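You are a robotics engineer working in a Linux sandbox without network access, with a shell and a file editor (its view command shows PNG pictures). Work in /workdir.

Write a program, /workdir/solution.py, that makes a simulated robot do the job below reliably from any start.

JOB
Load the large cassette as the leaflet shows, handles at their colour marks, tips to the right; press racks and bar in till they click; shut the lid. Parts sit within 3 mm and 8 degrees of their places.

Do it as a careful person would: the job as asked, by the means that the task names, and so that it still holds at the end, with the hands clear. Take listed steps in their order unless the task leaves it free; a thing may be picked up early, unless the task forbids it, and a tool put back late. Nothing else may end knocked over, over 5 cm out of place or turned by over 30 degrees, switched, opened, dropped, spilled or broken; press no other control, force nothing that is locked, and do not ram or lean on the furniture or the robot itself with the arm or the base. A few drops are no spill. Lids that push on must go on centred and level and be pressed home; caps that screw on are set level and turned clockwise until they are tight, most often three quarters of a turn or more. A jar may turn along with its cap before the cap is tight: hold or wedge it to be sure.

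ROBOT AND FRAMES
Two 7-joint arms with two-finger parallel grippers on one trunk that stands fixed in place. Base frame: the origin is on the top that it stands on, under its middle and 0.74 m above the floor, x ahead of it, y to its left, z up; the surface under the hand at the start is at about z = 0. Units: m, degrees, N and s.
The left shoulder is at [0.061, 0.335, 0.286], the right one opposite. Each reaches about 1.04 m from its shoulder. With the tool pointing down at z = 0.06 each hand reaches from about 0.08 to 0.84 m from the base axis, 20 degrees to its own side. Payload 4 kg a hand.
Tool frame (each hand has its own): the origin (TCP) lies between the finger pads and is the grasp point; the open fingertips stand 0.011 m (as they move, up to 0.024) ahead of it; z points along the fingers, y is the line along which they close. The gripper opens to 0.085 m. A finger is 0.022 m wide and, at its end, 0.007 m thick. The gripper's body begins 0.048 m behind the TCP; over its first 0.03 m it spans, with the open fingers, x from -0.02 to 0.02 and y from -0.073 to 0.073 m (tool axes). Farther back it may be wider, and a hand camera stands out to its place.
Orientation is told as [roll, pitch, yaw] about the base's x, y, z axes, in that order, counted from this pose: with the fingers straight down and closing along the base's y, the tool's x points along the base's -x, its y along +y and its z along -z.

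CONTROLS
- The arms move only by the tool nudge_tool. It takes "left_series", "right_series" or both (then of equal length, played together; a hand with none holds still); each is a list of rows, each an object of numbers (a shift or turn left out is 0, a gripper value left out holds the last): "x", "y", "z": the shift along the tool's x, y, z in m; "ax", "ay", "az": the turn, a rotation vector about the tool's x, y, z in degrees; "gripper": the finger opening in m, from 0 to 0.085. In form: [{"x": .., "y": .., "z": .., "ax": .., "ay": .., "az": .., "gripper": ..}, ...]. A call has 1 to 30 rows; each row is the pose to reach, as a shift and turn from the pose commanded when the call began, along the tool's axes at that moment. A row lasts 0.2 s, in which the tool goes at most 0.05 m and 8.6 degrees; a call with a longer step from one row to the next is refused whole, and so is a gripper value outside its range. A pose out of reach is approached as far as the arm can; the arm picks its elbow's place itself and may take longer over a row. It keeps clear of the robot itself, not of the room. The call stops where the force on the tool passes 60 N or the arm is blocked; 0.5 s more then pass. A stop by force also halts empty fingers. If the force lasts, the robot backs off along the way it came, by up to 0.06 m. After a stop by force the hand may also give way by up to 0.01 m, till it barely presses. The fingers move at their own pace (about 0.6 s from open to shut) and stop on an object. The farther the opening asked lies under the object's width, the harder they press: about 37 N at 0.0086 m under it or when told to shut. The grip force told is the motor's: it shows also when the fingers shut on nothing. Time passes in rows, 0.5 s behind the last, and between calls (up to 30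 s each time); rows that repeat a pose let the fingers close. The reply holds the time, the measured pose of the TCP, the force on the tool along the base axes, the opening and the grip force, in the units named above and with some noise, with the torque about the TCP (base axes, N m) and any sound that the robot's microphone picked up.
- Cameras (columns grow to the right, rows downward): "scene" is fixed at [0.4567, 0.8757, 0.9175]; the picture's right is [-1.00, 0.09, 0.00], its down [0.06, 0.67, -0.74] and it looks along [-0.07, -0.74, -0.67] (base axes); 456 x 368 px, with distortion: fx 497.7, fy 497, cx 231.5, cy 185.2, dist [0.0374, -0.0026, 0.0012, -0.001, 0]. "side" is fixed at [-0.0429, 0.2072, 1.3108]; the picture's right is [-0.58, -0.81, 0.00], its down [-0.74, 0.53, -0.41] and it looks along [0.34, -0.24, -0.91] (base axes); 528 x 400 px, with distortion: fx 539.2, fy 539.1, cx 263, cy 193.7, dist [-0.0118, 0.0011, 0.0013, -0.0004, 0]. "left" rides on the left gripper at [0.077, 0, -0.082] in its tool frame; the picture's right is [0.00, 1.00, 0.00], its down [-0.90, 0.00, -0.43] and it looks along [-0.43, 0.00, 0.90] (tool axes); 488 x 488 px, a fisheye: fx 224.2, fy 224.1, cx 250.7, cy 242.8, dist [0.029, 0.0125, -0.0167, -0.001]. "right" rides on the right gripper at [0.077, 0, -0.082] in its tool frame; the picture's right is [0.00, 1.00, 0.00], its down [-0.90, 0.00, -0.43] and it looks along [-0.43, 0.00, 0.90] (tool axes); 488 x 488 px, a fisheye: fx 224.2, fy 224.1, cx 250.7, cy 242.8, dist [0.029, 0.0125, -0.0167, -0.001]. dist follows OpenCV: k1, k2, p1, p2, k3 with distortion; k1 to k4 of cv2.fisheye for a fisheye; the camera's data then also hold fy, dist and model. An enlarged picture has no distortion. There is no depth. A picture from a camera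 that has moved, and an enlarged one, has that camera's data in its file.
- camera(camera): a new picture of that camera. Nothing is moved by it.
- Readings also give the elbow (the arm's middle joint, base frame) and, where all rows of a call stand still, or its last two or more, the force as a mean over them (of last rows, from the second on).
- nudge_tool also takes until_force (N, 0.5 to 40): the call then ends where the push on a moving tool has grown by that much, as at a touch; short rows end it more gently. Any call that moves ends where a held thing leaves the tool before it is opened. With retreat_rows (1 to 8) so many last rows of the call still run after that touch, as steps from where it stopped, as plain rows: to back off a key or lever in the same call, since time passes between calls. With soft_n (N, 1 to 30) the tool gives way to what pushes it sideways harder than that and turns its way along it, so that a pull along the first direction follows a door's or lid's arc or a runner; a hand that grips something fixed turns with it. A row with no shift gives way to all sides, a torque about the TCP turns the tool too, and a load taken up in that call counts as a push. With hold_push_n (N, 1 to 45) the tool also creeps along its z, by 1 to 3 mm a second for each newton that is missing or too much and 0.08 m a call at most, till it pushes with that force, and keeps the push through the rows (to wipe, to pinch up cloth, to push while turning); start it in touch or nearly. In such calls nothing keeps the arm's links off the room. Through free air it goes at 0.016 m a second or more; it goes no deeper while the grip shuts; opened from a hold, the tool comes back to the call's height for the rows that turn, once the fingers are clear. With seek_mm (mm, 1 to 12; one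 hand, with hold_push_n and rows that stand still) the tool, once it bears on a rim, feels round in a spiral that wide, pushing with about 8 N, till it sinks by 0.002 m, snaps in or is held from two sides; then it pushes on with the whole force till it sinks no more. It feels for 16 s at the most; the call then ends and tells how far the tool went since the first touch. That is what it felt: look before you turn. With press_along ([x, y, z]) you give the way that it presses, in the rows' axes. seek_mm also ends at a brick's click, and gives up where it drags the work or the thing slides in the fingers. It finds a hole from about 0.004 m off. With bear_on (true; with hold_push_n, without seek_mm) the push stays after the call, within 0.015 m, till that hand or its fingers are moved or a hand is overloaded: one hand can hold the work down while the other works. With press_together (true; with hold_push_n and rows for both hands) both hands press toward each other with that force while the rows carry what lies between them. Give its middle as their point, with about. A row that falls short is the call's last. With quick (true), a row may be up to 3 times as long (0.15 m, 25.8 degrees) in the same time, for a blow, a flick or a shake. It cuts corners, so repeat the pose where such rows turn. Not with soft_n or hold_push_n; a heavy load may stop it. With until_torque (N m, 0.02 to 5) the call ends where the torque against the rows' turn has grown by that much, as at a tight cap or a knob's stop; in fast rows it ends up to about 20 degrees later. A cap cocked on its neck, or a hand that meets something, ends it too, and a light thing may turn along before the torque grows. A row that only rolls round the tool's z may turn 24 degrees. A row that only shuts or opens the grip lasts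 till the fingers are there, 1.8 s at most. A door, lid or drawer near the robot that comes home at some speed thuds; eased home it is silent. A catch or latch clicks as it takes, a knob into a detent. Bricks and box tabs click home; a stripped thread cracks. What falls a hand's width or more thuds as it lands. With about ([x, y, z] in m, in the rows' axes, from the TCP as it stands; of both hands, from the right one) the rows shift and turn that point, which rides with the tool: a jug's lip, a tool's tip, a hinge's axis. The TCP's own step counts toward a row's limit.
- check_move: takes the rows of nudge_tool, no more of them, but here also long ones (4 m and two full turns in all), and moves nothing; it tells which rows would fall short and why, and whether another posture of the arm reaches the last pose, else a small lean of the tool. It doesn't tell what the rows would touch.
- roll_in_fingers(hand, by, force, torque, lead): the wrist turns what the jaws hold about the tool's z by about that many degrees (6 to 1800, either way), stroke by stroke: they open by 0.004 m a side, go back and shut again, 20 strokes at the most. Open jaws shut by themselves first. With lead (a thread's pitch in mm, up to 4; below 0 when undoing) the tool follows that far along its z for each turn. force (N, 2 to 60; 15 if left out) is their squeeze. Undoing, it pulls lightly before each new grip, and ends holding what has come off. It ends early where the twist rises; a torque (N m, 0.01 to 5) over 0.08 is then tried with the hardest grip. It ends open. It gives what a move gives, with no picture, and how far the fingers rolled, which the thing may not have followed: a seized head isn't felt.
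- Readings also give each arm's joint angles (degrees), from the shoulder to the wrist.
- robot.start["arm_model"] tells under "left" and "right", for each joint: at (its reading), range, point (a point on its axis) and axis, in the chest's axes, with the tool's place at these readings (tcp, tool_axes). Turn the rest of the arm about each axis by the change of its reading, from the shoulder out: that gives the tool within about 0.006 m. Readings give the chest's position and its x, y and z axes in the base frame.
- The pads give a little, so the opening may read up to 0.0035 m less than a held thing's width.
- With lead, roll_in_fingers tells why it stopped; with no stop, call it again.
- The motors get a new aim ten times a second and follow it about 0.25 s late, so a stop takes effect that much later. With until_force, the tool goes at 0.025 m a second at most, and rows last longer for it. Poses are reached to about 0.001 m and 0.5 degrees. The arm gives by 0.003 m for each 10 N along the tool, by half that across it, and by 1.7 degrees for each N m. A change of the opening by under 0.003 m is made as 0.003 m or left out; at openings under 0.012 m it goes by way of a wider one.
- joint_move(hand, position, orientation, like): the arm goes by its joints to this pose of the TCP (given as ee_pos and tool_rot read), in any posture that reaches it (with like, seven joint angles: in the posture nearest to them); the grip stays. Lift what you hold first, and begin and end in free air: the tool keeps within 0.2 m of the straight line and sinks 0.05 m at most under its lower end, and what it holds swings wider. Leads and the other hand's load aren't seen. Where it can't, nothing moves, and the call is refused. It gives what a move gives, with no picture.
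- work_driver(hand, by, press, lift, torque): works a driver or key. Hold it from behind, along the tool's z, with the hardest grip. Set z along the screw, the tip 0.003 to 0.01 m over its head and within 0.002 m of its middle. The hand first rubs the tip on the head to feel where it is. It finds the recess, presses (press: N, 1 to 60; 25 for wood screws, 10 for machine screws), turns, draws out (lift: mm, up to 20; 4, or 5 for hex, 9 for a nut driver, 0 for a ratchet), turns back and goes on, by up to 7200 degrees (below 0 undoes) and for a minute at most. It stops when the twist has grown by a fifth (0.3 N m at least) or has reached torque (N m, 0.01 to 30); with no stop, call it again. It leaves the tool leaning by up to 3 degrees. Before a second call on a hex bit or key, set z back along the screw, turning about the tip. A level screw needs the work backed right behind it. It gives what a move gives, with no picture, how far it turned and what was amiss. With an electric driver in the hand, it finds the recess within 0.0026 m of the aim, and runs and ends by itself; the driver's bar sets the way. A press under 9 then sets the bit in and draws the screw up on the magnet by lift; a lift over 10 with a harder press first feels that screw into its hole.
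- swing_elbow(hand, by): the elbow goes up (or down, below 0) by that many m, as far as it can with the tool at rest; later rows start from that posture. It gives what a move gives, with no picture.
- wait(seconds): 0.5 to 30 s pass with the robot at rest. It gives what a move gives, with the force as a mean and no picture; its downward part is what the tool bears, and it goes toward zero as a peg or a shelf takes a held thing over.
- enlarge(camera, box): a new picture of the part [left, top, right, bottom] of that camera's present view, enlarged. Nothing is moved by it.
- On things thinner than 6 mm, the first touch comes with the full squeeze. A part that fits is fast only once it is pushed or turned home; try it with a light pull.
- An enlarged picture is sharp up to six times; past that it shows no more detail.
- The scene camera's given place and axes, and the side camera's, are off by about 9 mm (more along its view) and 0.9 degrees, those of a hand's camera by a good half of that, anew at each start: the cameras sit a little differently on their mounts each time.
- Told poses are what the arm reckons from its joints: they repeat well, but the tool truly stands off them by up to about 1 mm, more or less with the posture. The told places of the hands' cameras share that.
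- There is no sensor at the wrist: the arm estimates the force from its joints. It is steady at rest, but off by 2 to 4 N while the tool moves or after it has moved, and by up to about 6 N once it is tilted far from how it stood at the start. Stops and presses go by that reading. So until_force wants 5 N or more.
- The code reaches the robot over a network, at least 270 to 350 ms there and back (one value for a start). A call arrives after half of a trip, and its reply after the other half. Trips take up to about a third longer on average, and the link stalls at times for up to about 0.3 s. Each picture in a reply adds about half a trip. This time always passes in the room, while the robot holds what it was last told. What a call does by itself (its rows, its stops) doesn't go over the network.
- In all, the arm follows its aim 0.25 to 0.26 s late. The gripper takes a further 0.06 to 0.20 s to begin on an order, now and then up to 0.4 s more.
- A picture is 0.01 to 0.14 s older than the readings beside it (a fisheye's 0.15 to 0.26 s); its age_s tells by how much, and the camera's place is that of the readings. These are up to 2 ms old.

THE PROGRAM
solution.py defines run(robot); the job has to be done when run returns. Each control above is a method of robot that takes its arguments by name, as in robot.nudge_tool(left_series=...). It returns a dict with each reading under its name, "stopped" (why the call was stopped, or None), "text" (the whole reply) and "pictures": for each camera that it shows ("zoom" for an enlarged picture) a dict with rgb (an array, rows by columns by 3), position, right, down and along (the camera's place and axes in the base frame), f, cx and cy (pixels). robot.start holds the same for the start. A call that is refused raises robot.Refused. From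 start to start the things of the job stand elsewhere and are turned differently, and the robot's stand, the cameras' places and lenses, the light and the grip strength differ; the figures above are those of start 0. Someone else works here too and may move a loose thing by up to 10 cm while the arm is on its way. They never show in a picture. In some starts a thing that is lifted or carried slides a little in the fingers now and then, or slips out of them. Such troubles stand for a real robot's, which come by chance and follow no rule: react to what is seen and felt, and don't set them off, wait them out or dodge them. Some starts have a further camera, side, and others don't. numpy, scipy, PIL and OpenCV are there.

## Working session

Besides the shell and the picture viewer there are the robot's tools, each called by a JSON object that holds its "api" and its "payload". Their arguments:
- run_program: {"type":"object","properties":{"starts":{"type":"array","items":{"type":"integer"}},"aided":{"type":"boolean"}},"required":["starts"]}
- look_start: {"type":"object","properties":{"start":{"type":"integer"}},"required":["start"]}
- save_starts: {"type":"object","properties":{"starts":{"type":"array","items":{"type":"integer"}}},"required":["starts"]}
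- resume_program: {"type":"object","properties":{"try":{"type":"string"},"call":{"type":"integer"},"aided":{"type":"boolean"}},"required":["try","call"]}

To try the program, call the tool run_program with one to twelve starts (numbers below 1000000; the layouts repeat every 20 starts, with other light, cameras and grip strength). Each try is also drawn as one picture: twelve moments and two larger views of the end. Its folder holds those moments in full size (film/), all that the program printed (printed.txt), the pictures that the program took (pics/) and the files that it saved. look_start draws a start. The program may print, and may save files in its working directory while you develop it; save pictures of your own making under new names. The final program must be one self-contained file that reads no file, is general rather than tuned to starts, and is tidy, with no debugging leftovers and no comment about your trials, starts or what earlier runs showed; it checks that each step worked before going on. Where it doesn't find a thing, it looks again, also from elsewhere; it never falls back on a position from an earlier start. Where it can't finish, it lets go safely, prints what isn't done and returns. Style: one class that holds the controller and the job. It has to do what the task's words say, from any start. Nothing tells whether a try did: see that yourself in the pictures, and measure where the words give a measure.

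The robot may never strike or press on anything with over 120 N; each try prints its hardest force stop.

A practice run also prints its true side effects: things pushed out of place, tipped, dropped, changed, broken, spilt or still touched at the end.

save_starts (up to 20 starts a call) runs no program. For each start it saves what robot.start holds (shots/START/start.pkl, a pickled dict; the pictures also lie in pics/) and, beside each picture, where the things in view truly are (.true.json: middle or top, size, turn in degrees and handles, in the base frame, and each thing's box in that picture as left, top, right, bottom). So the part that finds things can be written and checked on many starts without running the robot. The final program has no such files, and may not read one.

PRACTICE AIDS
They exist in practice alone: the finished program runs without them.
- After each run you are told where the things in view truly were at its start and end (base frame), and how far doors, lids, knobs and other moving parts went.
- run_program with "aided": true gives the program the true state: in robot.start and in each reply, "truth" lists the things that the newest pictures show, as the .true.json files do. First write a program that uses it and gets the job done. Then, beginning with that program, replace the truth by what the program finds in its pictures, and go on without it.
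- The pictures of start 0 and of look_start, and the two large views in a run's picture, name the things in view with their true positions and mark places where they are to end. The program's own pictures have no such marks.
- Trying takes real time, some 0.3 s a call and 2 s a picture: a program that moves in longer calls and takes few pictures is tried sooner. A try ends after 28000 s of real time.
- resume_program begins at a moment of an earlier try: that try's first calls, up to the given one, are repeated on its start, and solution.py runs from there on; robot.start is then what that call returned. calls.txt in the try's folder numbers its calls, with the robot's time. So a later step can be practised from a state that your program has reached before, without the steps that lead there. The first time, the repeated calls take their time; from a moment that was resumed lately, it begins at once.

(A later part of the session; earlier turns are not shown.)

```bash
cd /workdir; cat src/a_head.py src/b_arm.py
```

```text
"""Load the large instrument cassette as its leaflet shows, and shut the lid.

The right arm does the work, guided by its hand camera; the left arm stands aside.
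Lengths are in metres, angles in degrees, and a pose is a 4 x 4 matrix.

The cassette's frame has its origin on the table, x to the right and y towards the hinge.
A part's frame has its origin in its middle and x along it (towards an instrument's tip).
"""
import itertools
import re
from types import SimpleNamespace

import cv2
import numpy as np
from scipy import ndimage
from scipy.spatial.transform import Rotation

X, Y, Z = np.eye(3)
DOWN = np.diag([-1.0, 1.0, -1.0, 1.0])

# The robot.
SHOULDER = np.array([0.06, -0.335, 0.286])
UPPER_ARM, FOREARM, HAND = 0.4208, 0.3143, 0.3095
HOME = (0.42, -0.2, 0.40)
LEFT_PARK = (0.25, 0.58, 0.40)
WIDE_OPEN = 0.085
FINGER_HALF_WIDTH = 0.011
STIFFNESS = 2800.0

# The room.
CEILING = 0.36
CELL = 0.02
ROOM_CORNER = np.array([-0.2, -1.1, 0.0])
ROOM_CELLS = (55, 85, 28)
SURVEY_SPOTS = ((0.33, 0.17), (0.33, -0.04), (0.36, -0.25), (0.33, -0.46), (0.26, -0.67))

# Hue and least saturation of each colour, once the table is balanced to TABLE_RGB.
TABLE_RGB = np.array([0.838, 1.0, 0.919])
HUES = {"red": (3, 0.33), "orange": (30, 0.42), "yellow": (52, 0.40), "green": (141, 0.36),
        "teal": (186, 0.39), "blue": (215, 0.37), "purple": (264, 0.23)}
HANDLE_COLOURS = ("black", "purple", "green", "red", "yellow", "blue")

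# The cassette.
FLOOR = 0.006
ROWS = (np.arange(6) - 2.5) * 0.025
MARK_X = -0.083
SLOTS_X = (-0.060, -0.014, 0.0, 0.014, 0.060, 0.072, 0.084)
SLOTS_Y = (-0.060, -0.020, 0.020, 0.060)
RACK_X, RACK_Z = 0.037, 0.0148
HANDLE_X, HANDLE_Z = -0.015, 0.019
BAR_Z = 0.0294
HINGE = (0.0, 0.092, 0.037)
LID_OPEN = 112.0
TOOTH = 0.0144

# Handling: how far off the hand waits before it goes in, and the cost of setting a part aside.
APPROACH = 0.06
DETOUR = 7.0
FULL_PRESS = 47.0
ATTEMPTS = 30


def frame(shift=(0, 0, 0), turn=(0, 0, 0)):
    """Poses from shifts and rotation vectors."""
    shift, turn = np.broadcast_arrays(np.asarray(shift, float), np.asarray(turn, float))
    pose = np.zeros(shift.shape[:-1] + (4, 4))
    turns = Rotation.from_rotvec(np.radians(turn).reshape(-1, 3))
    pose[..., :3, :3] = turns.as_matrix().reshape(shift.shape + (3,))
    pose[..., :3, 3] = shift
    pose[..., 3, 3] = 1
    return pose


def inverse(pose):
    return np.linalg.inv(pose)


def offset(origin, pose):
    """Shift and rotation vector that lead from origin to pose, along the origin's axes."""
    step = inverse(origin) @ pose
    return np.r_[step[:3, 3], Rotation.from_matrix(step[:3, :3]).as_rotvec(degrees=True)]


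def moved(pose, points):
    """Points (n x 3) carried by a pose, or by each of several."""
    return np.asarray(points) @ np.swapaxes(pose[..., :3, :3], -1, -2) + pose[..., None, :3, 3]


def length(vectors):
    return np.linalg.norm(vectors, axis=-1)


def unit(vectors):
    return vectors / np.maximum(length(vectors), 1e-9)[..., None]


def wrap(angle):
    return (angle + 180) % 360 - 180


def bearing(vectors):
    return np.degrees(np.arctan2(vectors[..., 1], vectors[..., 0]))


def about(axis, angles):
    """Poses that turn about an axis."""
    return frame(turn=np.multiply.outer(angles, axis))


def roll_of(pose):
    """How far a frame is turned about its x axis, counted from z pointing up."""
    return np.degrees(np.arctan2(pose[2, 1], pose[2, 2]))


def grid(*axes):
    """All combinations of the given values, one to a row."""
    return np.stack(np.meshgrid(*axes, indexing="ij"), -1).reshape(-1, len(axes)).astype(float)


def box(pose, middle, half, rounding=0.0):
    """A solid: a box about a point in the given frame, with a layer all round it."""
    return SimpleNamespace(pose=pose @ frame(middle), half=np.array(half), rounding=rounding)


def corners(solid, extra=0.0):
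    half = solid.half + solid.rounding + extra
    return moved(solid.pose, grid((-1, 1), (-1, 1), (-1, 1)) * half)


def loft(rings):
    """A shape that spans rings of corners: its faces, and points along its edges."""
    vertices, count = np.vstack(rings), len(rings[0])
    loops = np.arange(len(vertices)).reshape(-1, count)
    sides = [[near[i - 1], near[i], far[i], far[i - 1]]
             for near, far in zip(loops, loops[1:]) for i in range(count)]
    edges = {frozenset((side[i - 1], side[i])) for side in sides for i in range(4)}
    rims = []
    for first, second in vertices[sorted(map(sorted, edges))]:
        steps = int(np.ceil(length(second - first) / 0.002))
        rims.append(first + np.outer((np.arange(steps) + 0.5) / steps, second - first))
    return SimpleNamespace(vertices=vertices, rims=np.vstack(rims), half=vertices.max(0),
                           faces=sides + [loops[0], loops[-1]])


def prism(outline, half_depth, axis):
    """A flat outline drawn out along an axis; both are given in millimetres."""
    return loft([np.insert(np.array(outline, float), axis, side * half_depth, axis=1) / 1000
                 for side in (-1, 1)])


def lathe(*profile):
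    """A round shape from places along x and radii, in millimetres."""
    return loft([np.insert(radius * RING, 0, x, axis=1) / 1000 for x, radius in profile])


def settle(misfit, slack, noise, start):
    """Robust least squares: values within about their slack of 0 that make misfit small."""
    slack = np.asarray(slack, float)
    values = start / slack
    for _ in range(4):
        errors = misfit(values * slack)
        slopes = np.stack([(misfit((values + 0.01 * nudge) * slack) - errors) / 0.01
                           for nudge in np.eye(len(slack))], 1)
        weighted = slopes.T * (0.1 / (noise ** 2 + errors ** 2))
        values = values - np.linalg.solve(weighted @ slopes + np.eye(len(slack)),
                                          weighted @ errors + values)
    return values * slack


def sample(image, pixels):
    """An image's values at pixels (column, row), interpolated."""
    return ndimage.map_coordinates(image, np.moveaxis(pixels[..., ::-1], -1, 0), order=1,
                                   mode="nearest")


def lookup(mask, pixels):
    """A mask's values at pixels (column, row); beyond the picture, those at its border."""
    column, row = np.moveaxis(np.rint(pixels).astype(int).clip(0, len(mask) - 1), -1, 0)
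    return mask[row, column]


def grown(mask, radius):
    """A mask widened by so many pixels."""
    return cv2.distanceTransform((~mask).astype(np.uint8), cv2.DIST_L2, 3) <= radius


RING = about(Z, np.arange(16) * 22.5)[:, :2, 0]
NOTCH = [(-7.2, 8.8), (-5.3, 6.1), (-5.3, 4.4), (-4.6, 1.75), (-2.65, -0.2), (0, -0.9),
         (2.65, -0.2), (4.6, 1.75), (5.3, 4.4), (5.3, 6.1), (7.2, 8.8)]
RACK = prism([(78, 8.8), (78, -8.8), (-78, -8.8), (-78, 8.8)]
             + [(1000 * row + x, z) for row in ROWS for x, z in NOTCH], 6, 1)
BAR = prism([(-86, -7), (86, -7), (86, 7), (-86, 7)], 5, 2)
TAB = prism([(-20, -9.5), (20, -9.5), (20, 9.5), (-20, 9.5)], 2, 2)
HANDLE = lathe((-60, 3.8), (-58.5, 5), (58.8, 5), (60.8, 3.8))
COLLAR = lathe((60.8, 3.8), (62, 4), (69, 1))

# Points on the edges of the cassette's colour marks and floor slots, with their outward normals.
PATCHES = ([(MARK_X, row, FLOOR + 0.00035, 0.013, 0.008) for row in ROWS]
           + [(x, y, FLOOR, 0.002, 0.016) for x in SLOTS_X for y in SLOTS_Y])
EDGES = np.array([(x + side * half_x, y + share * half_y, z, side, 0, 0) if across else
                  (x + share * half_x, y + side * half_y, z, 0, side, 0)
                  for x, y, z, half_x, half_y in PATCHES for side in (-1, 1)
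                  for across in (True, False)
                  for share in ((-0.7, -0.25, 0.25, 0.7) if across or half_x > 0.01 else (0,))])


class CassetteLoader:
    """Controls the robot and does the job. A step that goes wrong raises RuntimeError."""

    def __init__(self, robot):
        self.robot = robot
        self.reading = robot.start
        self.opening = WIDE_OPEN
        self.clicked = False
        self.lens = robot.start["pictures"]["right"]
        self.mount = inverse(self.tool) @ self.told_eye(self.lens)
        self.mount_error = np.eye(4)
        self.balance = None
        self.room = None
        self.survey_views = []
        self.cassette = None
        self.tray_in_doubt = False
        self.marks = HANDLE_COLOURS
        self.lid_angle = LID_OPEN
        self.latched = False
        self.rest = None
        self.held = None
        self.grasp = None
        self.racks = [self.new_part(f"{which} rack", "teal", RACK, RACK_Z)
                      for which in ("first", "second")]
        self.instruments = [self.new_part(f"{colour} instrument", colour, HANDLE, HANDLE_Z)
                            for colour in HANDLE_COLOURS]
        self.bar = self.new_part("holding bar", "orange", BAR, BAR_Z)
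        self.parts = self.racks + self.instruments + [self.bar]

    @staticmethod
    def new_part(name, colour, shape, seat_height):
        """A part's record; its seat is the pose in the cassette's frame where it has been put."""
        return SimpleNamespace(name=name, colour=colour, shape=shape, seat_height=seat_height,
                               pose=None, seat=None, plan=None, tried_grasps=[], detours=0,
                               presses=0, done=False)

    # ------------------------------------------------------------------ moving

    def pose_of(self, hand):
        turn = Rotation.from_euler("xyz", self.reading[f"{hand}_tool_rot"], degrees=True)
        return frame(self.reading[f"{hand}_ee_pos"], turn.as_rotvec(degrees=True)) @ DOWN

    @property
    def tool(self):
        return self.pose_of("right")

    @property
    def force(self):
        return np.array(self.reading["right_ft_force"])

    def note(self, reading):
        """Keep the robot's newest reading, any click in it, and where the held part now is."""
        self.reading = reading
        self.clicked |= bool(re.search("heard:.*(click|snap)", reading["text"]))
        if self.held:
            self.held.pose = self.tool @ inverse(self.grasp)

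    def nudge(self, steps, hand="right", **options):
        """Play steps (shift and turn along the tool's axes); True if nothing stopped them."""
        rows = [dict(zip(("x", "y", "z", "ax", "ay", "az"), map(float, step))) for step in steps]
        self.note(self.robot.nudge_tool(**{f"{hand}_series": rows}, **options))
        return not self.reading["stopped"]

    def set_fingers(self, opening):
        """Open or shut the fingers; a small change is exact only by way of a wider opening."""
        widths = [opening]
        if 0 < abs(opening - self.opening) < 0.0035:
            widths.insert(0, min(opening + 0.007, WIDE_OPEN))
        self.opening = opening
        self.note(self.robot.nudge_tool(right_series=[{"gripper": float(w)} for w in widths]))

    def follow(self, poses, hand="right"):
        """Run through up to 30 closely spaced poses in free air."""
        start = self.pose_of(hand)
        if not self.nudge([offset(start, pose) for pose in poses], hand):
            raise RuntimeError(self.reading["stopped"])
        miss = offset(poses[-1], self.pose_of(hand))
        if length(miss[:3]) > 0.006 or length(miss[3:]) > 2.5:
            raise RuntimeError("the arm fell short")

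    def raise_elbow(self):
        """Swing the elbow back up if it has drifted to one side."""
        if length(self.postures(self.tool[None])[1][0] - self.reading["right_elbow"]) > 0.09:
            self.note(self.robot.swing_elbow(hand="right", by=0.3))

    def glide(self, *goals, step=0.02):
        """Go straight from one pose to the next."""
        stops = (self.tool,) + goals
        self.follow(np.concatenate([self.line(a, b, step) for a, b in zip(stops, stops[1:])]))

    def feel(self, goal, force):
        """Go slowly towards a pose; True if the hand met something on the way."""
        steps = [offset(self.tool, pose) for pose in self.line(self.tool, goal, 0.003)]
        return not self.nudge(steps[:30], until_force=force)

    def sink(self, depth):
        """Move the hand's aim straight down (or up, below 0), whatever it bears on."""
        return self.nudge([np.r_[-depth * self.tool[2, :3], 0, 0, 0]])

    def press(self, idle_force):
        """Press down in small steps until something clicks, then ease off."""
        for _ in range(18):
            if self.clicked or self.force[2] - idle_force > FULL_PRESS or not self.sink(0.002):
                break
        self.sink(min(idle_force - self.force[2], 0) / STIFFNESS)

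    @staticmethod
    def line(start, goal, step):
        """Evenly spaced poses from start (left out) to goal."""
        change = offset(start, goal)
        count = int(max(length(change[:3]) / step, length(change[3:]) / 7)) + 1
        steps = np.outer(np.arange(1, count + 1) / count, change)
        return start @ frame(steps[:, :3], steps[:, 3:])

    def rise(self):
        """Take the hand well above the work."""
        if self.tool[2, 3] < 0.22:
            self.travel(frame((0.25 - self.tool[2, 3]) * Z) @ self.tool)

    def go_home(self):
        """Rise above everything, then go by the joints into an easy posture."""
        self.rise()
        self.glide(frame((HOME[2] - self.tool[2, 3]) * Z) @ self.tool, step=0.04)
        joints = self.postures(frame([HOME], 180 * Z) @ DOWN)[0][0]
        self.note(self.robot.joint_move(hand="right", position=list(HOME),
                                        orientation=[0, 0, 180], like=joints.tolist()))

    def park_left_arm(self):
        start = self.pose_of("left")
        raised = frame((LEFT_PARK[2] - start[2, 3]) * Z) @ start
        self.follow(np.concatenate([self.line(start, raised, 0.04),
                                    self.line(raised, frame(LEFT_PARK) @ DOWN, 0.04)]), "left")

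    # ------------------------------------------------------------------ the arm and its room

    @staticmethod
    def fingertip(opening):
        """How far the fingertips stand ahead of the grasp point."""
        return np.sqrt(0.0575 ** 2 - (opening / 2 - 0.0055) ** 2) - 0.0335

    def hand_balls(self, opening):
        """Balls (x, y, z, radius) that fill the hand, in the tool frame."""
        pad, tip = opening / 2, self.fingertip(opening)
        crank = (0.056 + 0.15 * pad, -0.066 - 0.45 * pad)
        links = [((pad + 0.0035, tip - 0.003), (pad + 0.0035, tip - 0.035), 0.0035, 0.0078, 9, 4),
                 ((pad + 0.009, tip - 0.012), (pad + 0.010, tip - 0.038), 0.005, 0.003, 5, 2),
                 ((pad + 0.008, tip - 0.044), (pad + 0.0255, tip - 0.051), 0.008, 0.007, 3, 2),
                 ((pad + 0.0255, tip - 0.051), crank, 0.008, 0.006, 5, 2),
                 ((pad + 0.008, tip - 0.047), (0.013, -0.07), 0.009, 0.011, 4, 2),
                 (crank, (0.03, -0.085), 0.012, 0.006, 3, 2)]
        balls = [(x, side * y, z, radius)
                 for start, end, radius, reach, along, across in links
                 for y, z in np.linspace(start, end, along)
                 for x in np.linspace(-reach, reach, across) for side in (-1, 1)]
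        balls += [(0, 0, z, 0.039) for z in (-0.087, -0.11, -0.135)]
        balls += [(0, 0, z, 0.048) for z in (-0.17, -0.2, -0.23, -0.26, -0.29, -0.32)]
        balls += [(0.077, 0, -0.095, 0.027), (0.05, 0, -0.12, 0.027)]
        balls += [(0.06, y, -0.17, 0.03) for y in (-0.025, 0, 0.025)]
        return np.array(balls)

    def laden_balls(self):
        """Balls that fill the hand as it is now, and the part that it holds."""
        balls = self.hand_balls(self.reading["right_grip_width"])
        if not self.held:
            return balls
        half = self.held.shape.half
        radius = half[1:].mean()
        front = half[0] + (0.043 if self.held.shape is HANDLE else 0)
        spine = np.outer(np.linspace(radius - half[0], front - radius, 22), X)
        return np.r_[balls, np.c_[moved(inverse(self.grasp), spine), np.full(22, radius)]]

    def lid_pose(self, angle):
        """The lid's frame: its origin on the hinge, and the tab along -y."""
        return self.cassette @ frame(HINGE, -np.multiply.outer(angle, X))

    def lid_solid(self):
        return box(self.lid_pose(self.lid_angle), (0, -0.092, 0), (0.102, 0.09, 0.002))

    def walls(self):
        return ([box(self.cassette, (x, 0, 0.0175), (0.0018, 0.09, 0.0175))
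                 for x in (-0.1003, 0.1003)]
                + [box(self.cassette, (0, y, 0.0175), (0.102, 0.0018, 0.0175))
                   for y in (-0.0883, 0.0883)])

    def cassette_solids(self):
        """The cassette's floor, its walls, the bar's holders and the racks' channels."""
        solids = [box(self.cassette, (0, 0, 0.003), (0.102, 0.09, 0.003))] + self.walls()
        for side in (-1, 1):
            solids += [box(self.cassette, (0, side * 0.083, 0.028), (0.011, 0.004, 0.006)),
                       box(self.cassette, (side * RACK_X, 0, 0.0085), (0.0095, 0.0815, 0.0025))]
        return solids

    def part_solids(self, part):
        if part.shape is HANDLE:
            return [box(part.pose, (0, 0, 0), (0.056, 0, 0), 0.005),
                    box(part.pose, (0.081, 0, 0), (0.021, 0.007, 0.003))]
        return [box(part.pose, (0, 0, 0), part.shape.half)]

    def loose_solids(self, without=None):
        """The parts, the instrument rest and the cassette's tray, as far as they are known."""
        solids = [solid for part in self.parts for solid in (
            self.part_solids(part) if part.pose is not None and part is not without else ())]
        if self.rest is not None:
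            solids.append(box(self.rest, (0, 0, 0.002), (0.065, 0.098, 0.002)))
            solids += [box(self.rest, (x, 0, 0.01), (0.004, 0.098, 0.01)) for x in (-0.048, 0.048)]
        return solids + (self.cassette_solids() if self.cassette is not None else [])

    def solids(self, without=None, lid=True):
        """All that is known to be in the hand's way."""
        base = np.eye(4)
        solids = [box(base, (0.3, 0, -0.5), (2, 2, 0.5)),
                  box(base, (-0.02, 0, 0.4), (0, 0, 0.4), 0.06)]
        for y in (-SHOULDER[1], SHOULDER[1]):
            solids += [box(base, (SHOULDER[0], y, 0.1), (0, 0, 0.1), 0.05),
                       box(base, (SHOULDER[0], y, 0.3), (0, 0, 0.05), 0.072)]
        if lid and self.cassette is not None:
            solids += [self.lid_solid(),
                       box(self.lid_pose(self.lid_angle), (0, -0.19, 0), (0.02, 0.01, 0.003))]
        return solids + self.loose_solids(without)

    @staticmethod
    def distance(points, solids):
        """How far each point is from the nearest solid; below 0 inside one."""
        columns = np.ascontiguousarray(points.reshape(-1, 3).T)
        nearest = np.full(columns.shape[1], np.inf)
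        for solid in solids:
            over = abs(solid.pose[:3, :3].T @ (columns - solid.pose[:3, 3:])) - solid.half[:, None]
            gap = np.sqrt((over.clip(0) ** 2).sum(0)) + over.max(0).clip(None, 0)
            nearest = np.minimum(nearest, gap - solid.rounding)
        return nearest.reshape(points.shape[:-1])

    def room_distance(self, points):
        """How far each point is from space that has not been seen to be empty."""
        if self.room is None:
            return points[..., 2] - CEILING
        cells = np.moveaxis((points - ROOM_CORNER) / CELL, -1, 0)
        return ndimage.map_coordinates(self.room, cells, order=1, mode="nearest")

    @staticmethod
    def twist(poses):
        """The hand's turn about the vertical, counted from the middle of the last joint's range."""
        wrist = poses[..., :3, 3] - HAND * poses[..., :3, 2]
        return wrap(CassetteLoader.coordinates(poses)[..., 5] - bearing(wrist - SHOULDER) - 180)

    @staticmethod
    def coordinates(poses):
        """Tool poses as position, lean from the vertical (two values) and yaw."""
        lean = np.degrees(np.arccos(-poses[..., 2, 2].clip(-1, 1)))[..., None]
        lean = lean * unit(np.cross(-Z, poses[..., :3, 2]))
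        yaw = bearing((frame(turn=-lean) @ poses @ DOWN)[..., :3, 0])
        return np.concatenate([poses[..., :3, 3], lean[..., :2], yaw[..., None]], -1)

    @staticmethod
    def poses_at(coordinates):
        lean = frame(coordinates[..., :3], coordinates[..., 3:] * (1, 1, 0))
        return lean @ frame(turn=coordinates[..., 3:] * Z) @ DOWN

    def postures(self, poses):
        """For each tool pose, the posture with the elbow up: its joint angles, elbow and cost."""
        wrist = poses[:, :3, 3] - HAND * poses[:, :3, 2] - SHOULDER
        span, heading = length(wrist), bearing(wrist)
        spread, bend = (np.degrees(np.arccos(np.clip(cosine, -1, 1))) for cosine in (
            (UPPER_ARM ** 2 + span ** 2 - FOREARM ** 2) / (2 * UPPER_ARM * span),
            (span ** 2 - UPPER_ARM ** 2 - FOREARM ** 2) / (2 * UPPER_ARM * FOREARM)))
        stoop = np.degrees(np.arccos(wrist[:, 2] / span)) - spread
        upper = about(Z, heading) @ about(Y, stoop)
        hand = inverse(upper @ about(Y, bend)) @ poses * (-1, -1, 1, 1)
        swivel, flex = -bearing(hand[:, :3, 2]), np.degrees(np.arccos(hand[:, 2, 2].clip(-1, 1)))
        twist = self.twist(poses)
        roll = twist + wrap(-bearing(hand[:, 2, :2] * (-1, 1)) - twist)
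        excess = [(0.275 - span) / 0.009, (span - 0.69) / 0.011, (abs(swivel) - 100) / 15,
                  (22 - flex) / 5, (flex - 95) / 6, (abs(roll) - 140) / 17, (12 - stoop) / 25]
        return (np.c_[heading, stoop, 0 * span, bend, swivel, flex, roll],
                SHOULDER + UPPER_ARM * upper[:, :3, 2],
                sum(np.maximum(over, 0) ** 2 for over in excess))

    def strain(self, poses, balls, solids, margin):
        """Costs of tool poses (n x 3): for the posture, for known solids and for unseen space."""
        _, elbow, posture = self.postures(poses)
        wrist = poses[:, :3, 3] - HAND * poses[:, :3, 2]
        forearm = np.stack([wrist + share * (elbow - wrist) for share in (0.2, 0.45, 0.7, 1)], 1)
        points = np.concatenate([moved(poses, balls[:, :3]), forearm], 1)
        radii = np.r_[balls[:, 3], np.full(4, 0.06)]
        gaps = self.distance(points, solids) - radii
        known = 10 * np.maximum(1 - gaps / (margin + 0.25 * radii), 0).max(1) ** 2
        unseen = np.maximum(0.5 * margin + 1.2 * radii - self.room_distance(points), 0).max(1)
        return np.c_[posture, known, 150 * unseen]

    def burden(self, stages, margin=0.001):
        """The cost of each candidate; a stage is its poses, the hand's balls and the solids."""
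        costs = np.array([self.strain(*stage, margin) for stage in stages])
        return costs[..., 0].max(0) + costs[..., 1:].sum((0, 2))

    def easiest(self, costs, stages, margin=0.001):
        """The index and whole cost of the best candidate, given what each costs by itself."""
        bounds = costs + np.max([self.postures(poses)[2] for poses, _, _ in stages], axis=0)
        best = None, np.inf
        for chunk in np.array_split(bounds.argsort(), len(costs) // 100 + 1)[:80]:
            if bounds[chunk[0]] < best[1]:
                totals = costs[chunk] + self.burden(
                    [(poses[chunk], balls, solids) for poses, balls, solids in stages], margin)
                best = min(best, (chunk[totals.argmin()], totals.min()), key=lambda pair: pair[1])
        return best

    def travel(self, goal):
        """Take the hand, and what it holds, to a pose by a short, low and clear way."""
        balls, solids = self.laden_balls(), self.solids(without=self.held)
        ends = np.array([self.tool, goal])
        start, end = self.coordinates(ends)
        twists = self.twist(ends)
        rolls = self.postures(ends)[0][:, 6]
        laps = 360 * round((self.reading["right_joint angles"][6] - rolls[0]) / 360)
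        swing = twists[1] - twists[0] - laps
        end[5] = start[5] + swing + wrap(end[5] - start[5] - swing)
        allowed = self.strain(ends, balls, solids, 0.012).max(0) + 0.5
        pace = 0.03 if self.held else 0.04
        legs = {}

        def leg(a, b):
            key = tuple(np.r_[a, b].round(4))
            if key not in legs:
                count = int(max(length(b[:3] - a[:3]) / pace, abs(b[3:] - a[3:]).sum() / 7.5)) + 1
                poses = self.poses_at(np.linspace(a, b, 2 * count + 1)[1:])
                excess = self.strain(poses, balls, solids, 0.012).max(0) - allowed
                legs[key] = poses[1::2], excess.clip(0).sum()
            return legs[key]

        ring = np.radians(np.arange(0, 360, 45))
        asides = [np.zeros(6)] + [reach * np.r_[np.cos(angle), np.sin(angle), 0, 0, 0, 0]
                                  for reach in (0.07, 0.16) for angle in ring]
        routes = []
        for height, out, back in itertools.product(
                (0, 0.1, 0.14, 0.19, 0.25, 0.3, CEILING + 0.05), asides, asides):
            route = np.array([start, start + out, end + back, end])
            route[1:3, 2] = route[1:3, 2].clip(height)
            effort = length(np.diff(route[:, :3], axis=0)).sum()
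            routes.append((effort + 0.03 * (out.any() + back.any()) + bool(self.held) * height,
                           route))
        best_cost, best_route = np.inf, None
        for cost, route in sorted(routes, key=lambda entry: entry[0]):
            for first in (0, 2, 1):
                if cost < best_cost:
                    cost += 0.3 * leg(route[first], route[first + 1])[1]
            if cost < best_cost:
                best_cost, best_route = cost, route
        if best_cost > 6:
            raise RuntimeError("no clear way for the hand")
        poses = np.concatenate([leg(a, b)[0] for a, b in zip(best_route, best_route[1:])
                                if abs(a - b).max() > 1e-6] or [[goal]])
        for batch in np.array_split(poses, -(-len(poses) // 15)):
            self.follow(batch)
            self.raise_elbow()
```

```bash
cd /workdir; cat src/c_see.py
```

```text
    # ------------------------------------------------------------------ pictures

    @staticmethod
    def told_eye(picture):
        eye = frame(picture["position"])
        axes = np.array([picture[axis] for axis in ("right", "down", "along")]).T
        eye[:3, :3] = Rotation.from_matrix(axes).as_matrix()
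        return eye

    def fisheye_radius(self, angle):
        """Distance from a fisheye picture's centre, in focal lengths, of a ray (in radians)."""
        angle = np.minimum(angle, 1.3)
        return angle * np.polyval(np.r_[self.lens["dist"][::-1], 1], angle ** 2)

    def to_pixels(self, view, rays):
        aside = length(rays[..., :2])
        if view.fisheye:
            scale = self.fisheye_radius(np.arctan2(aside, rays[..., 2])) / np.maximum(aside, 1e-9)
        else:
            scale = 1 / np.maximum(rays[..., 2], 0.2 * aside + 1e-9)
        return view.centre + view.focal * rays[..., :2] * scale[..., None]

    def eye(self, view):
        return view.told @ self.mount_error

    def project(self, view, points):
        return self.to_pixels(view, moved(inverse(self.eye(view)), points))

    def unproject(self, view, pixels, height):
        """Where the rays through pixels meet a level plane."""
        rays = (pixels - view.centre) / view.focal
        if view.fisheye:
            angles = np.linspace(0, 1.25, 200)
            rays = unit(rays) * np.tan(np.interp(length(rays), self.fisheye_radius(angles),
                                                 angles))[:, None]
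        eye = self.eye(view)
        rays = np.c_[rays, np.ones(len(rays))] @ eye[:3, :3].T
        return eye[:3, 3] + rays * ((height - eye[2, 3]) / np.minimum(rays[:, 2], -0.05))[:, None]

    def pixel_size(self, view, point):
        """The length that one pixel spans at a point."""
        ray = moved(inverse(self.eye(view)), [point])[0]
        return max(length(ray) if view.fisheye else ray[2], 0.02) / view.focal

    def look(self, points=None):
        """A picture from the hand camera: its whole view, or enlarged to hold the points."""
        if points is None:
            picture = self.robot.camera(camera="right")["pictures"]["right"]
        else:
            lens = SimpleNamespace(told=self.tool @ self.mount, fisheye=True, focal=self.lens["f"],
                                   centre=np.array([self.lens["cx"], self.lens["cy"]]))
            pixels = self.project(lens, points)
            pixels = lens.centre + (pixels - lens.centre).clip(-200, (200, 130))
            half = np.clip(np.ptp(pixels, axis=0).max() / 2 + 14, 45, 165)
            middle = ((pixels.min(0) + pixels.max(0)) / 2).clip(half + 20, 467 - half)
            frame_box = np.r_[middle - half, middle + half].round().astype(int).tolist()
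            picture = self.robot.enlarge(camera="right", box=frame_box)["pictures"]["zoom"]
        return self.develop(picture)

    def develop(self, picture):
        """A picture at twice its size, with its colours named and what blocks it marked."""
        rgb = picture["rgb"].astype(np.float32) / 255
        if self.balance is None:
            hue, saturation, value = cv2.split(cv2.cvtColor(rgb, cv2.COLOR_RGB2HSV))
            table = (abs(hue - 140) < 60) & (abs(saturation - 0.2) < 0.14) & (value > 0.35)
            self.balance = (TABLE_RGB / np.median(rgb[table], axis=0)).astype(np.float32)
        rgb = cv2.resize(cv2.GaussianBlur(rgb, (0, 0), 0.5) * self.balance, (976, 976),
                         interpolation=cv2.INTER_CUBIC).clip(0)
        zoom = 976 / len(picture["rgb"])
        view = SimpleNamespace(rgb=rgb, told=self.told_eye(picture), focal=zoom * picture["f"],
                               centre=zoom * (np.array([picture["cx"], picture["cy"]]) + 0.5) - 0.5,
                               fisheye=picture.get("model") == "fisheye")
        blind = np.ones(rgb.shape[:2], np.uint8)
        blind[3:-3, 3:-3] = 0
        if view.fisheye:
            blind[length(np.indices(blind.shape).T - view.centre[::-1]).T > 1.05 * view.focal] = 1
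        balls = self.hand_balls(self.reading["right_grip_width"])
        rays = moved(inverse(self.mount @ self.mount_error), balls[:, :3])
        for ray, radius in zip(rays, 1.1 * balls[:, 3] + 0.0012):
            if ray[2] > 0.5 * radius:
                across = unit(np.cross(ray, X))
                rim = ray + radius * RING @ np.array([across, unit(np.cross(ray, across))])
                cv2.fillConvexPoly(blind, self.to_pixels(view, rim).astype(np.int32), 1)
        view.blind = blind > 0
        hue, saturation, value = cv2.split(cv2.cvtColor(rgb, cv2.COLOR_RGB2HSV))
        value = value / np.percentile(value[~view.blind][::7], 75)
        view.masks = {name: (abs(wrap(hue - middle)) < 14) & (saturation > least) & (value > 0.15)
                      for name, (middle, least) in HUES.items()}
        view.masks["black"] = (value < 0.4) & (saturation < 0.3)
        view.table = (abs(hue - 150) < 14) & (abs(saturation - 0.17) < 0.06) & (value > 0.45)
        return view

    def cover(self, view, solids, extra=0.0):
        """The pixels that solids take up."""
        mask = np.zeros(view.blind.shape, np.uint8)
        for solid in solids:
            ends = corners(solid, extra)
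            edges = np.linspace(ends[:, None], ends, 5).reshape(-1, 3)
            cv2.fillConvexPoly(mask, cv2.convexHull(self.project(view, edges).astype(np.int32)), 1)
        return mask > 0

    def blocked(self, view):
        """The pixels where the hand or the lid hides the table."""
        if self.cassette is None:
            return view.blind
        return view.blind | self.cover(view, [self.lid_solid()])

    def go_see(self, points, distance, away_from=()):
        """Bring the camera to where it sees all the points well from about that distance.

        It keeps to one side, across the points' length, of the places of the views away_from.
        """
        middle = points.mean(0)
        shifts = np.linspace(-0.6, 0.6, 7) * distance
        spots = grid(shifts, shifts, np.array([1, 1.2, 1.5, 1.9]) * distance, [0], [0],
                     np.arange(0, 360, 30))
        spots[:, :3] += middle
        poses = self.poses_at(spots)
        poses[:, :3, 3] -= poses[:, :3, :3] @ self.mount[:3, 3]
        eyes = spots[:, None, :3]
        rays = unit((points - eyes) @ poses[:, :3, :3])
        hidden = ((rays @ self.mount[:3, 2] < 0.66) | (-rays[..., 0] > 0.53 * rays[..., 2]))
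        if self.cassette is not None:
            lid = self.lid_solid()
            near, far = moved(inverse(lid.pose), eyes), moved(inverse(lid.pose), points)
            crossing = far + (near - far) * (far[:, 2] / (far[:, 2] - near[..., 2]))[..., None]
            hidden |= (near[..., 2] * far[:, 2] < 0) & (abs(crossing) < lid.half + 0.008).all(-1)
        costs = (20 * hidden.mean(1) + 3 * length(spots[:, :3] - middle) / distance
                 + 4 * length(spots[:, :2] - middle[:2]) / distance
                 + 2 * length(poses[:, :3, 3] - self.tool[:3, 3]) + (self.twist(poses) / 130) ** 4
                 + abs(self.twist(poses) - self.twist(self.tool)) / 150)
        across = np.linalg.svd((points - middle)[:, :2])[2][1]
        for view in away_from:
            costs += 10 * (abs((spots[:, :2] - view.told[:2, 3]) @ across) < 0.28 * distance)
        costs += 50 * (self.room_distance(poses[:, :3, 3]) < 0.03)
        stage = poses, self.laden_balls(), self.solids(without=self.held)
        self.travel(poses[self.easiest(costs, [stage], 0.015)[0]])

    # ------------------------------------------------------------------ finding the parts

    def silhouette(self, view, shape, pose):
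        mask = np.zeros(view.blind.shape, np.uint8)
        pixels = np.rint(16 * self.project(view, moved(pose, shape.vertices))).astype(np.int32)
        for face in shape.faces:
            cv2.fillPoly(mask, [pixels[face]], 1, shift=4)
        if shape is HANDLE and (inverse(pose) @ self.eye(view))[0, 3] > shape.half[0]:
            mask[self.silhouette(view, COLLAR, pose) > 0] = 0
        return mask

    def overlap(self, part, pose, view, mask, blocked):
        """How well a part covers the coloured pixels about it (0 to 1), and how much is in view."""
        outline = self.silhouette(view, part.shape, pose)
        left, top, width, height = cv2.boundingRect(outline)
        reach = int(min(0.006 / self.pixel_size(view, pose[:3, 3]), 60)) + 1
        window = np.s_[max(top - reach, 0):top + height + reach,
                       max(left - reach, 0):left + width + reach]
        inside, clear = outline[window] > 0, ~blocked[window]
        spill = (mask[window] & grown(inside, reach) & ~inside).sum()
        spill *= 0.4 if part.colour == "black" else 1
        spine = moved(pose, np.outer(np.linspace(-1, 1, 21), part.shape.half * X))
        return ((inside & mask[window]).sum() / max((inside & clear).sum() + spill, 1),
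                1 - lookup(blocked, self.project(view, spine)).mean())

    def layer(self, part, pose, view):
        """A view, with the pixels that may show a part near a pose and those that tell nothing."""
        blocked = view.blind if part is self.held or part.shape is TAB else self.blocked(view)
        blocked = blocked | self.cover(view, self.lookalikes(part), 0.001)
        mask = view.masks[part.colour]
        if part.colour == "black":
            # Slots and most shadows are as dark as the handle, but narrower.
            radius = 0.003 / self.pixel_size(view, pose[:3, 3])
            mask = mask & grown(~grown(~(mask | blocked), radius), radius)
        return view, mask & ~blocked, blocked

    def best_slide(self, part, pose, layers, slide):
        """The shift along a part, up to slide either way, that lays its length on its colour."""
        places, shifts = np.arange(-0.18, 0.18, 0.001), np.linspace(-slide, slide, 81)
        half, scores = part.shape.half, -abs(shifts)
        for view, mask, blocked in layers:
            pixels = self.project(view, moved(pose, np.outer(places, X)))
            votes = lookup(2.0 * mask + blocked - 1, pixels) * length(np.gradient(pixels, axis=0))
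            eye = (inverse(pose) @ self.eye(view))[:3, 3]
            slant = abs(places - eye[0]) * half[1:].min() / length(eye[1:])
            if part.shape is HANDLE:
                slant[(places > 0) & (places < eye[0])] *= -1  # The steel collar hides that end.
            scores += (abs(places - shifts[:, None]) < half[0] + slant) @ votes
        return shifts[scores.argmax()]

    def fit(self, part, guess, views, slack, slide=0.0):
        """Fit a part's outline to its colour in the views, from a guess.

        The guess may be off along the part by the length slide, and else by about slack (three
        shifts and three turns). Returns the pose, its overlap and the share of it in view.
        """
        layers = [self.layer(part, guess, view) for view in views]
        fields = []
        for view, mask, blocked in layers:
            outside, inside = (cv2.distanceTransform(side.astype(np.uint8), cv2.DIST_L2, 5)
                               for side in (~mask, mask | blocked))
            field = np.where(mask, 0.5 - inside, outside - 0.5).clip(-300, 300)
            fields.append(cv2.GaussianBlur(field, (0, 0), 1) * self.pixel_size(view, guess[:3, 3]))

        def misfit(change):
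            trial, fringe = guess @ frame(change[:3], change[3:6]), change[6]
            return np.concatenate([sample(field, self.project(view, moved(trial, rim))) + fringe
                                   for view, field, rim in zip(views, fields, rims)])

        step, pose = np.zeros(7), guess
        for noise in (0.004, 0.002, 0.001, 0.0005, 0.0003):
            if noise == 0.002:
                guess = guess @ frame((step[0] + self.best_slide(part, pose, layers, slide)) * X)
                step[0] = 0
                pose = guess @ frame(step[:3], step[3:6])
            rims = []
            for view, _, blocked in layers:
                outline = cv2.morphologyEx(self.silhouette(view, part.shape, pose),
                                           cv2.MORPH_GRADIENT, np.ones((3, 3))) > 0
                pixels = self.project(view, moved(pose, part.shape.rims))
                rims.append(part.shape.rims[lookup(outline & ~grown(blocked, 4), pixels)])
            step = settle(misfit, np.r_[slack, 0.0004], noise, step)
            pose = guess @ frame(step[:3], step[3:6])
        overlaps, shares = np.array([self.overlap(part, pose, *layer) for layer in layers]).T
        return pose, np.average(overlaps, weights=shares + 1e-6), shares.mean()

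    def lookalikes(self, part):
        """What may be mistaken for a part, or hide it."""
        others = [self.bar] if part.shape is HANDLE else self.racks if part.shape is RACK else []
        solids = [solid for other in others if other is not part and other.pose is not None
                  and (part.shape is RACK or other.seat is not None)
                  for solid in self.part_solids(other)]
        if part.shape is HANDLE:
            row = ROWS[self.marks.index(part.colour)]
            solids.append(box(self.cassette, (MARK_X, row, FLOOR), (0.013, 0.008, 0.0005)))
        if part.colour == "black":
            # The cassette's walls look as dark, and so does its floor in the hand's shadow.
            solids += self.cassette_solids()[:5] if part is self.held else self.walls()
        return solids

    def blobs(self, view, mask, height, least, most):
        """Patches of a mask whose area lies between least and most, as points on a level plane."""
        count, labels, stats, middles = cv2.connectedComponentsWithStats(mask.astype(np.uint8))
        for label, middle in enumerate(self.unproject(view, middles[1:], height), 1):
            area = stats[label, cv2.CC_STAT_AREA] * self.pixel_size(view, middle) ** 2
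            if least < area < most and length(middle[:2] - view.told[:2, 3]) < view.told[2, 3]:
                yield self.unproject(view, np.argwhere(labels == label)[:, ::-1], height)

    def sightings(self, part, view):
        """Poses and overlaps of the things in a view that look like a part."""
        mask = view.masks[part.colour] & ~self.blocked(view)
        mask &= ~self.cover(view, self.lookalikes(part), 0.002)
        for points in self.blobs(view, mask, 0.012, 3e-4, 5e-3):
            spread, axes = np.linalg.eigh(np.cov(points[:, :2].T))
            width, extent = np.sqrt(12 * spread.clip(0))
            if extent > max(3 * width, 0.045) and extent < 0.24:
                guess = frame(points.mean(0), bearing(axes[:, 1]) * Z)
                slide = abs(part.shape.half[0] - extent / 2) + 0.004
                yield self.fit_loose(part, guess, [view], 0.012, slide)

    def fit_loose(self, part, guess, views, shift, slide):
        """Fit a part that may lie on any of its sides, and be off by about shift from a guess."""
        slack = (shift, shift, shift, 0.01 if part.shape is HANDLE else 1, 4, 4)
        rolls = (0, 90, -90, 180)[:4 if part.shape is RACK else 2 if part.shape is BAR else 1]
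        return max((self.fit(part, guess @ about(X, roll), views, slack, slide) for roll in rolls),
                   key=lambda fitted: fitted[1])

    def spot(self, part, views):
        """Where in the views a part may lie: up to three poses, the likeliest first."""
        akin = [other.pose[:3, 3] for other in self.parts
                if other.shape is part.shape and other.pose is not None
                and (other is part or part.shape is HANDLE)]
        found = [(overlap * min(1, 0.3 + share), pose) for view in views
                 for pose, overlap, share in self.sightings(part, view)
                 if -0.02 < pose[2, 3] < 0.07 and overlap > 0.5]
        poses = []
        for _, pose in sorted(found, key=lambda entry: min(
                [length(entry[1][:3, 3] - spot) for spot in akin], default=0) - entry[0]):
            if part.shape is HANDLE and part.pose is not None and pose[:3, 0] @ part.pose[:3, 0] < 0:
                pose = pose @ about(Z, 180)
            if all(length(pose[:2, 3] - other[:2, 3]) > 0.03 for other in poses):
                poses.append(pose)
        return poses[:3]

    @staticmethod
    def attitude(part, pose):
        """The quarter turn about its length in which a part lies; 0 is upright."""
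        roll = 90 * round(roll_of(pose) / 90)
        return roll if part.shape is RACK else roll % 180 if part.shape is BAR else 0

    @staticmethod
    def level_slack(pose):
        """How far a part may be from a guess whose height and tilt are known."""
        upward = abs(pose[2, :3])
        return np.r_[0.006 * (1.001 - upward), 4 * (upward + 0.001)]

    def measure(self, part, views, search=False, least_share=0.3):
        """Refine a loose part's pose from close views; False if it isn't about there.

        A part that seems to lie level on the table, the rest or its seat is taken to do so.
        """
        pose, overlap, share = self.fit_loose(part, part.pose, views, 0.006, 0.012)
        for guess in self.spot(part, views)[:1] if search and overlap < 0.9 else ():
            rival = self.fit_loose(part, guess, views, 0.006, 0)
            near = length(rival[0][:2, 3] - pose[:2, 3]) < 0.05
            if rival[1] > overlap + 0.03 and (near or overlap < 0.7):
                pose, overlap, share = rival
        level = about(Z, bearing(pose[:3, 0])) @ about(X, self.attitude(part, pose))
        height = min((abs(level[2, :3]) @ part.shape.half, part.seat_height),
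                     key=lambda height: abs(height - pose[2, 3]))
        sunken = moved(pose, part.shape.vertices)[:, 2].min() < -0.003
        if sunken or (abs(height - pose[2, 3]) < 0.006 and abs(pose[2, 0]) < 0.06):
            level[:3, 3] = *pose[:2, 3], height
            laid = self.fit(part, level, views, self.level_slack(level))
            if sunken or laid[1] > overlap - 0.06:
                pose, overlap, share = laid
        found = overlap > 0.7 and share > least_share
        if found:
            part.pose = pose @ about(X, -roll_of(pose) if part.shape is HANDLE else 0)
        return found

    def find_tip(self, part, views):
        """Turn an instrument's frame round if its steel tip shows at the other end."""
        contrasts = []
        for end in (1, -1):
            strip = grid(end * np.arange(0.063, 0.083, 0.001), np.arange(-12, 13) * 0.0006, [0])
            seen = []
            for view in views:
                pixels = self.project(view, moved(part.pose, strip)).reshape(-1, 25, 2)
                colours = np.stack([sample(plane, pixels) for plane in cv2.split(view.rgb)], -1)
                ridge = np.minimum(length(colours[:, 7:18] - colours[:, :11]),
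                                   length(colours[:, 7:18] - colours[:, 14:]))
                if lookup(self.blocked(view), pixels).mean() < 0.3:
                    seen.append(np.median(ridge.max(1)))
            contrasts.append(np.mean(seen or [0.065]))
        if contrasts[1] > max(1.5 * contrasts[0], 0.06):
            part.pose = part.pose @ about(Z, 180)

    # ------------------------------------------------------------------ finding the cassette

    def spot_cassette(self, views):
        """Find the row of colour marks, and with it the cassette and the marks' order."""
        marks = grid(MARK_X + np.array([-0.008, 0, 0.008]), ROWS, (-0.004, 0.004))
        marks = np.c_[marks[:, 0], marks[:, 1] + marks[:, 2], np.full(36, FLOOR)]
        gaps = grid([MARK_X], np.arange(-4, 5) * 0.025, [FLOOR])
        floor = grid(np.linspace(-0.05, 0.08, 6), ROWS, [FLOOR])
        best = 0
        for view in views:
            spots = []
            for colour in HANDLE_COLOURS[1:]:
                for points in self.blobs(view, view.masks[colour] & ~view.blind, FLOOR, 1e-4, 3e-3):
                    points = points[::len(points) // 400 + 1]
                    crowd = np.exp(-(length(points[:, None] - points) / 0.012) ** 2).sum(1)
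                    spots.append(points[crowd.argmax()])
            poses = [frame(first * (1, 1, 0), (bearing(second - first) - 90) * Z)
                     @ frame((-MARK_X, -row, 0))
                     for first, second in itertools.permutations(spots, 2)
                     if 0.04 < length(second - first) < 0.135 for row in ROWS[:4]]
            if not poses:
                continue
            poses = np.array(poses)
            masks = np.stack([view.masks[colour] & ~view.blind for colour in HANDLE_COLOURS], -1)
            shares = lookup(masks, self.project(view, moved(poses, marks)))
            shares = shares.reshape(-1, 3, 6, 2, 6).mean((1, 3))
            scores = (np.minimum(shares.max(1).sum(1), shares.max(2).sum(1))
                      - 3 * lookup(masks, self.project(view, moved(poses, gaps))).any(-1).mean(1)
                      - 3 * lookup(view.table, self.project(view, moved(poses, floor))).mean(1))
            index = scores.argmax()
            if scores[index] > max(best, 3):
                best, self.cassette = scores[index], poses[index]
                order = max(itertools.permutations(range(6)),
                            key=lambda colours: shares[index, range(6), colours].sum())
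                if not any(part.done for part in self.parts):
                    self.marks = tuple(HANDLE_COLOURS[colour] for colour in order)
        return best > 0

    def fit_cassette(self, views, calibrate=False):
        """Fit the cassette, and perhaps the camera's mount, to the edges of marks and slots.

        Returns the share of the edges in view that then fit.
        """
        clutter = [solid for part in self.parts if part.pose is not None
                   for solid in self.part_solids(part)] + self.cassette_solids()[1:]
        slack = (0.01, 0.01, 5) + ((0.005, 0.005, 0.008, 0.7, 0.7, 0.7) if calibrate else ())
        cassette, mount_error, step = self.cassette, self.mount_error, np.zeros(len(slack))

        def misfit(change):
            self.cassette = cassette @ frame((change[0], change[1], 0), change[2] * Z)
            if calibrate:
                self.mount_error = mount_error @ frame(change[3:6], change[6:])
            return np.concatenate([((self.project(view, moved(self.cassette, points)) - pixels)
                                    * normals).sum(1) for view, points, pixels, normals in found])

        hidden = [grown(view.blind, 6) | self.cover(view, clutter, 0.0005) for view in views]
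        for reach in (0.016, 0.006, 0.002, 0.0012):
            found = []
            for view, mask in zip(views, hidden):
                edges = EDGES[~lookup(mask, self.project(view, moved(self.cassette, EDGES[:, :3])))]
                found.append((view,) + self.find_edges(view, edges, reach))
            step = settle(misfit, slack, reach / 6, step)
            errors = misfit(step)
        return (abs(errors) < 0.0005).sum() / max(len(errors), 60)

    def find_edges(self, view, edges, reach):
        """Seek edges of the cassette's floor: from afar by the marks' colours, else by contrast.

        Returns their points, their pixels, and normals that turn pixel differences into lengths.
        """
        offsets = np.linspace(-reach, reach, 25)
        tracks = self.project(view, moved(self.cassette, edges[:, None, :3]
                                          + offsets[:, None] * edges[:, None, 3:]))
        on_mark = edges[:, :1] < -0.065
        if reach > 0.003:
            rows = abs(edges[:, 1:2] - ROWS).argmin(1)
            inside = np.array([lookup(view.masks[colour], tracks) & (colour != "black")
                               for colour in self.marks])[rows, range(len(edges))]
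            strength = -np.gradient(1.0 * inside, axis=1) * on_mark
        else:
            colours = np.stack([sample(view.rgb[..., channel], tracks) for channel in range(3)], -1)
            slopes = np.gradient(colours, axis=1)
            strength = np.where(on_mark, length(slopes), slopes.sum(-1))
        strength = ndimage.gaussian_filter1d(strength, 1, axis=1)
        rows, peak = np.arange(len(edges)), strength[:, 1:-1].argmax(1) + 1
        before, top, after = (strength[rows, peak + shift] for shift in (-1, 0, 1))
        fine = ((after - before) / np.maximum(2 * (2 * top - before - after), 1e-6)).clip(-1, 1)
        stride = (tracks[:, -1] - tracks[:, 0]) / 24
        along = self.project(view, moved(self.cassette, edges[:, :3]
                                         + 1e-4 * np.cross(edges[:, 3:], Z))) - tracks[:, 12]
        normals = along[:, ::-1] * (1, -1)
        normals *= (reach / 12 / ((normals * stride).sum(1) + 1e-12))[:, None]
        pixels = tracks[rows, peak] + fine[:, None] * stride
        return edges[top > 0, :3], pixels[top > 0], normals[top > 0]
```

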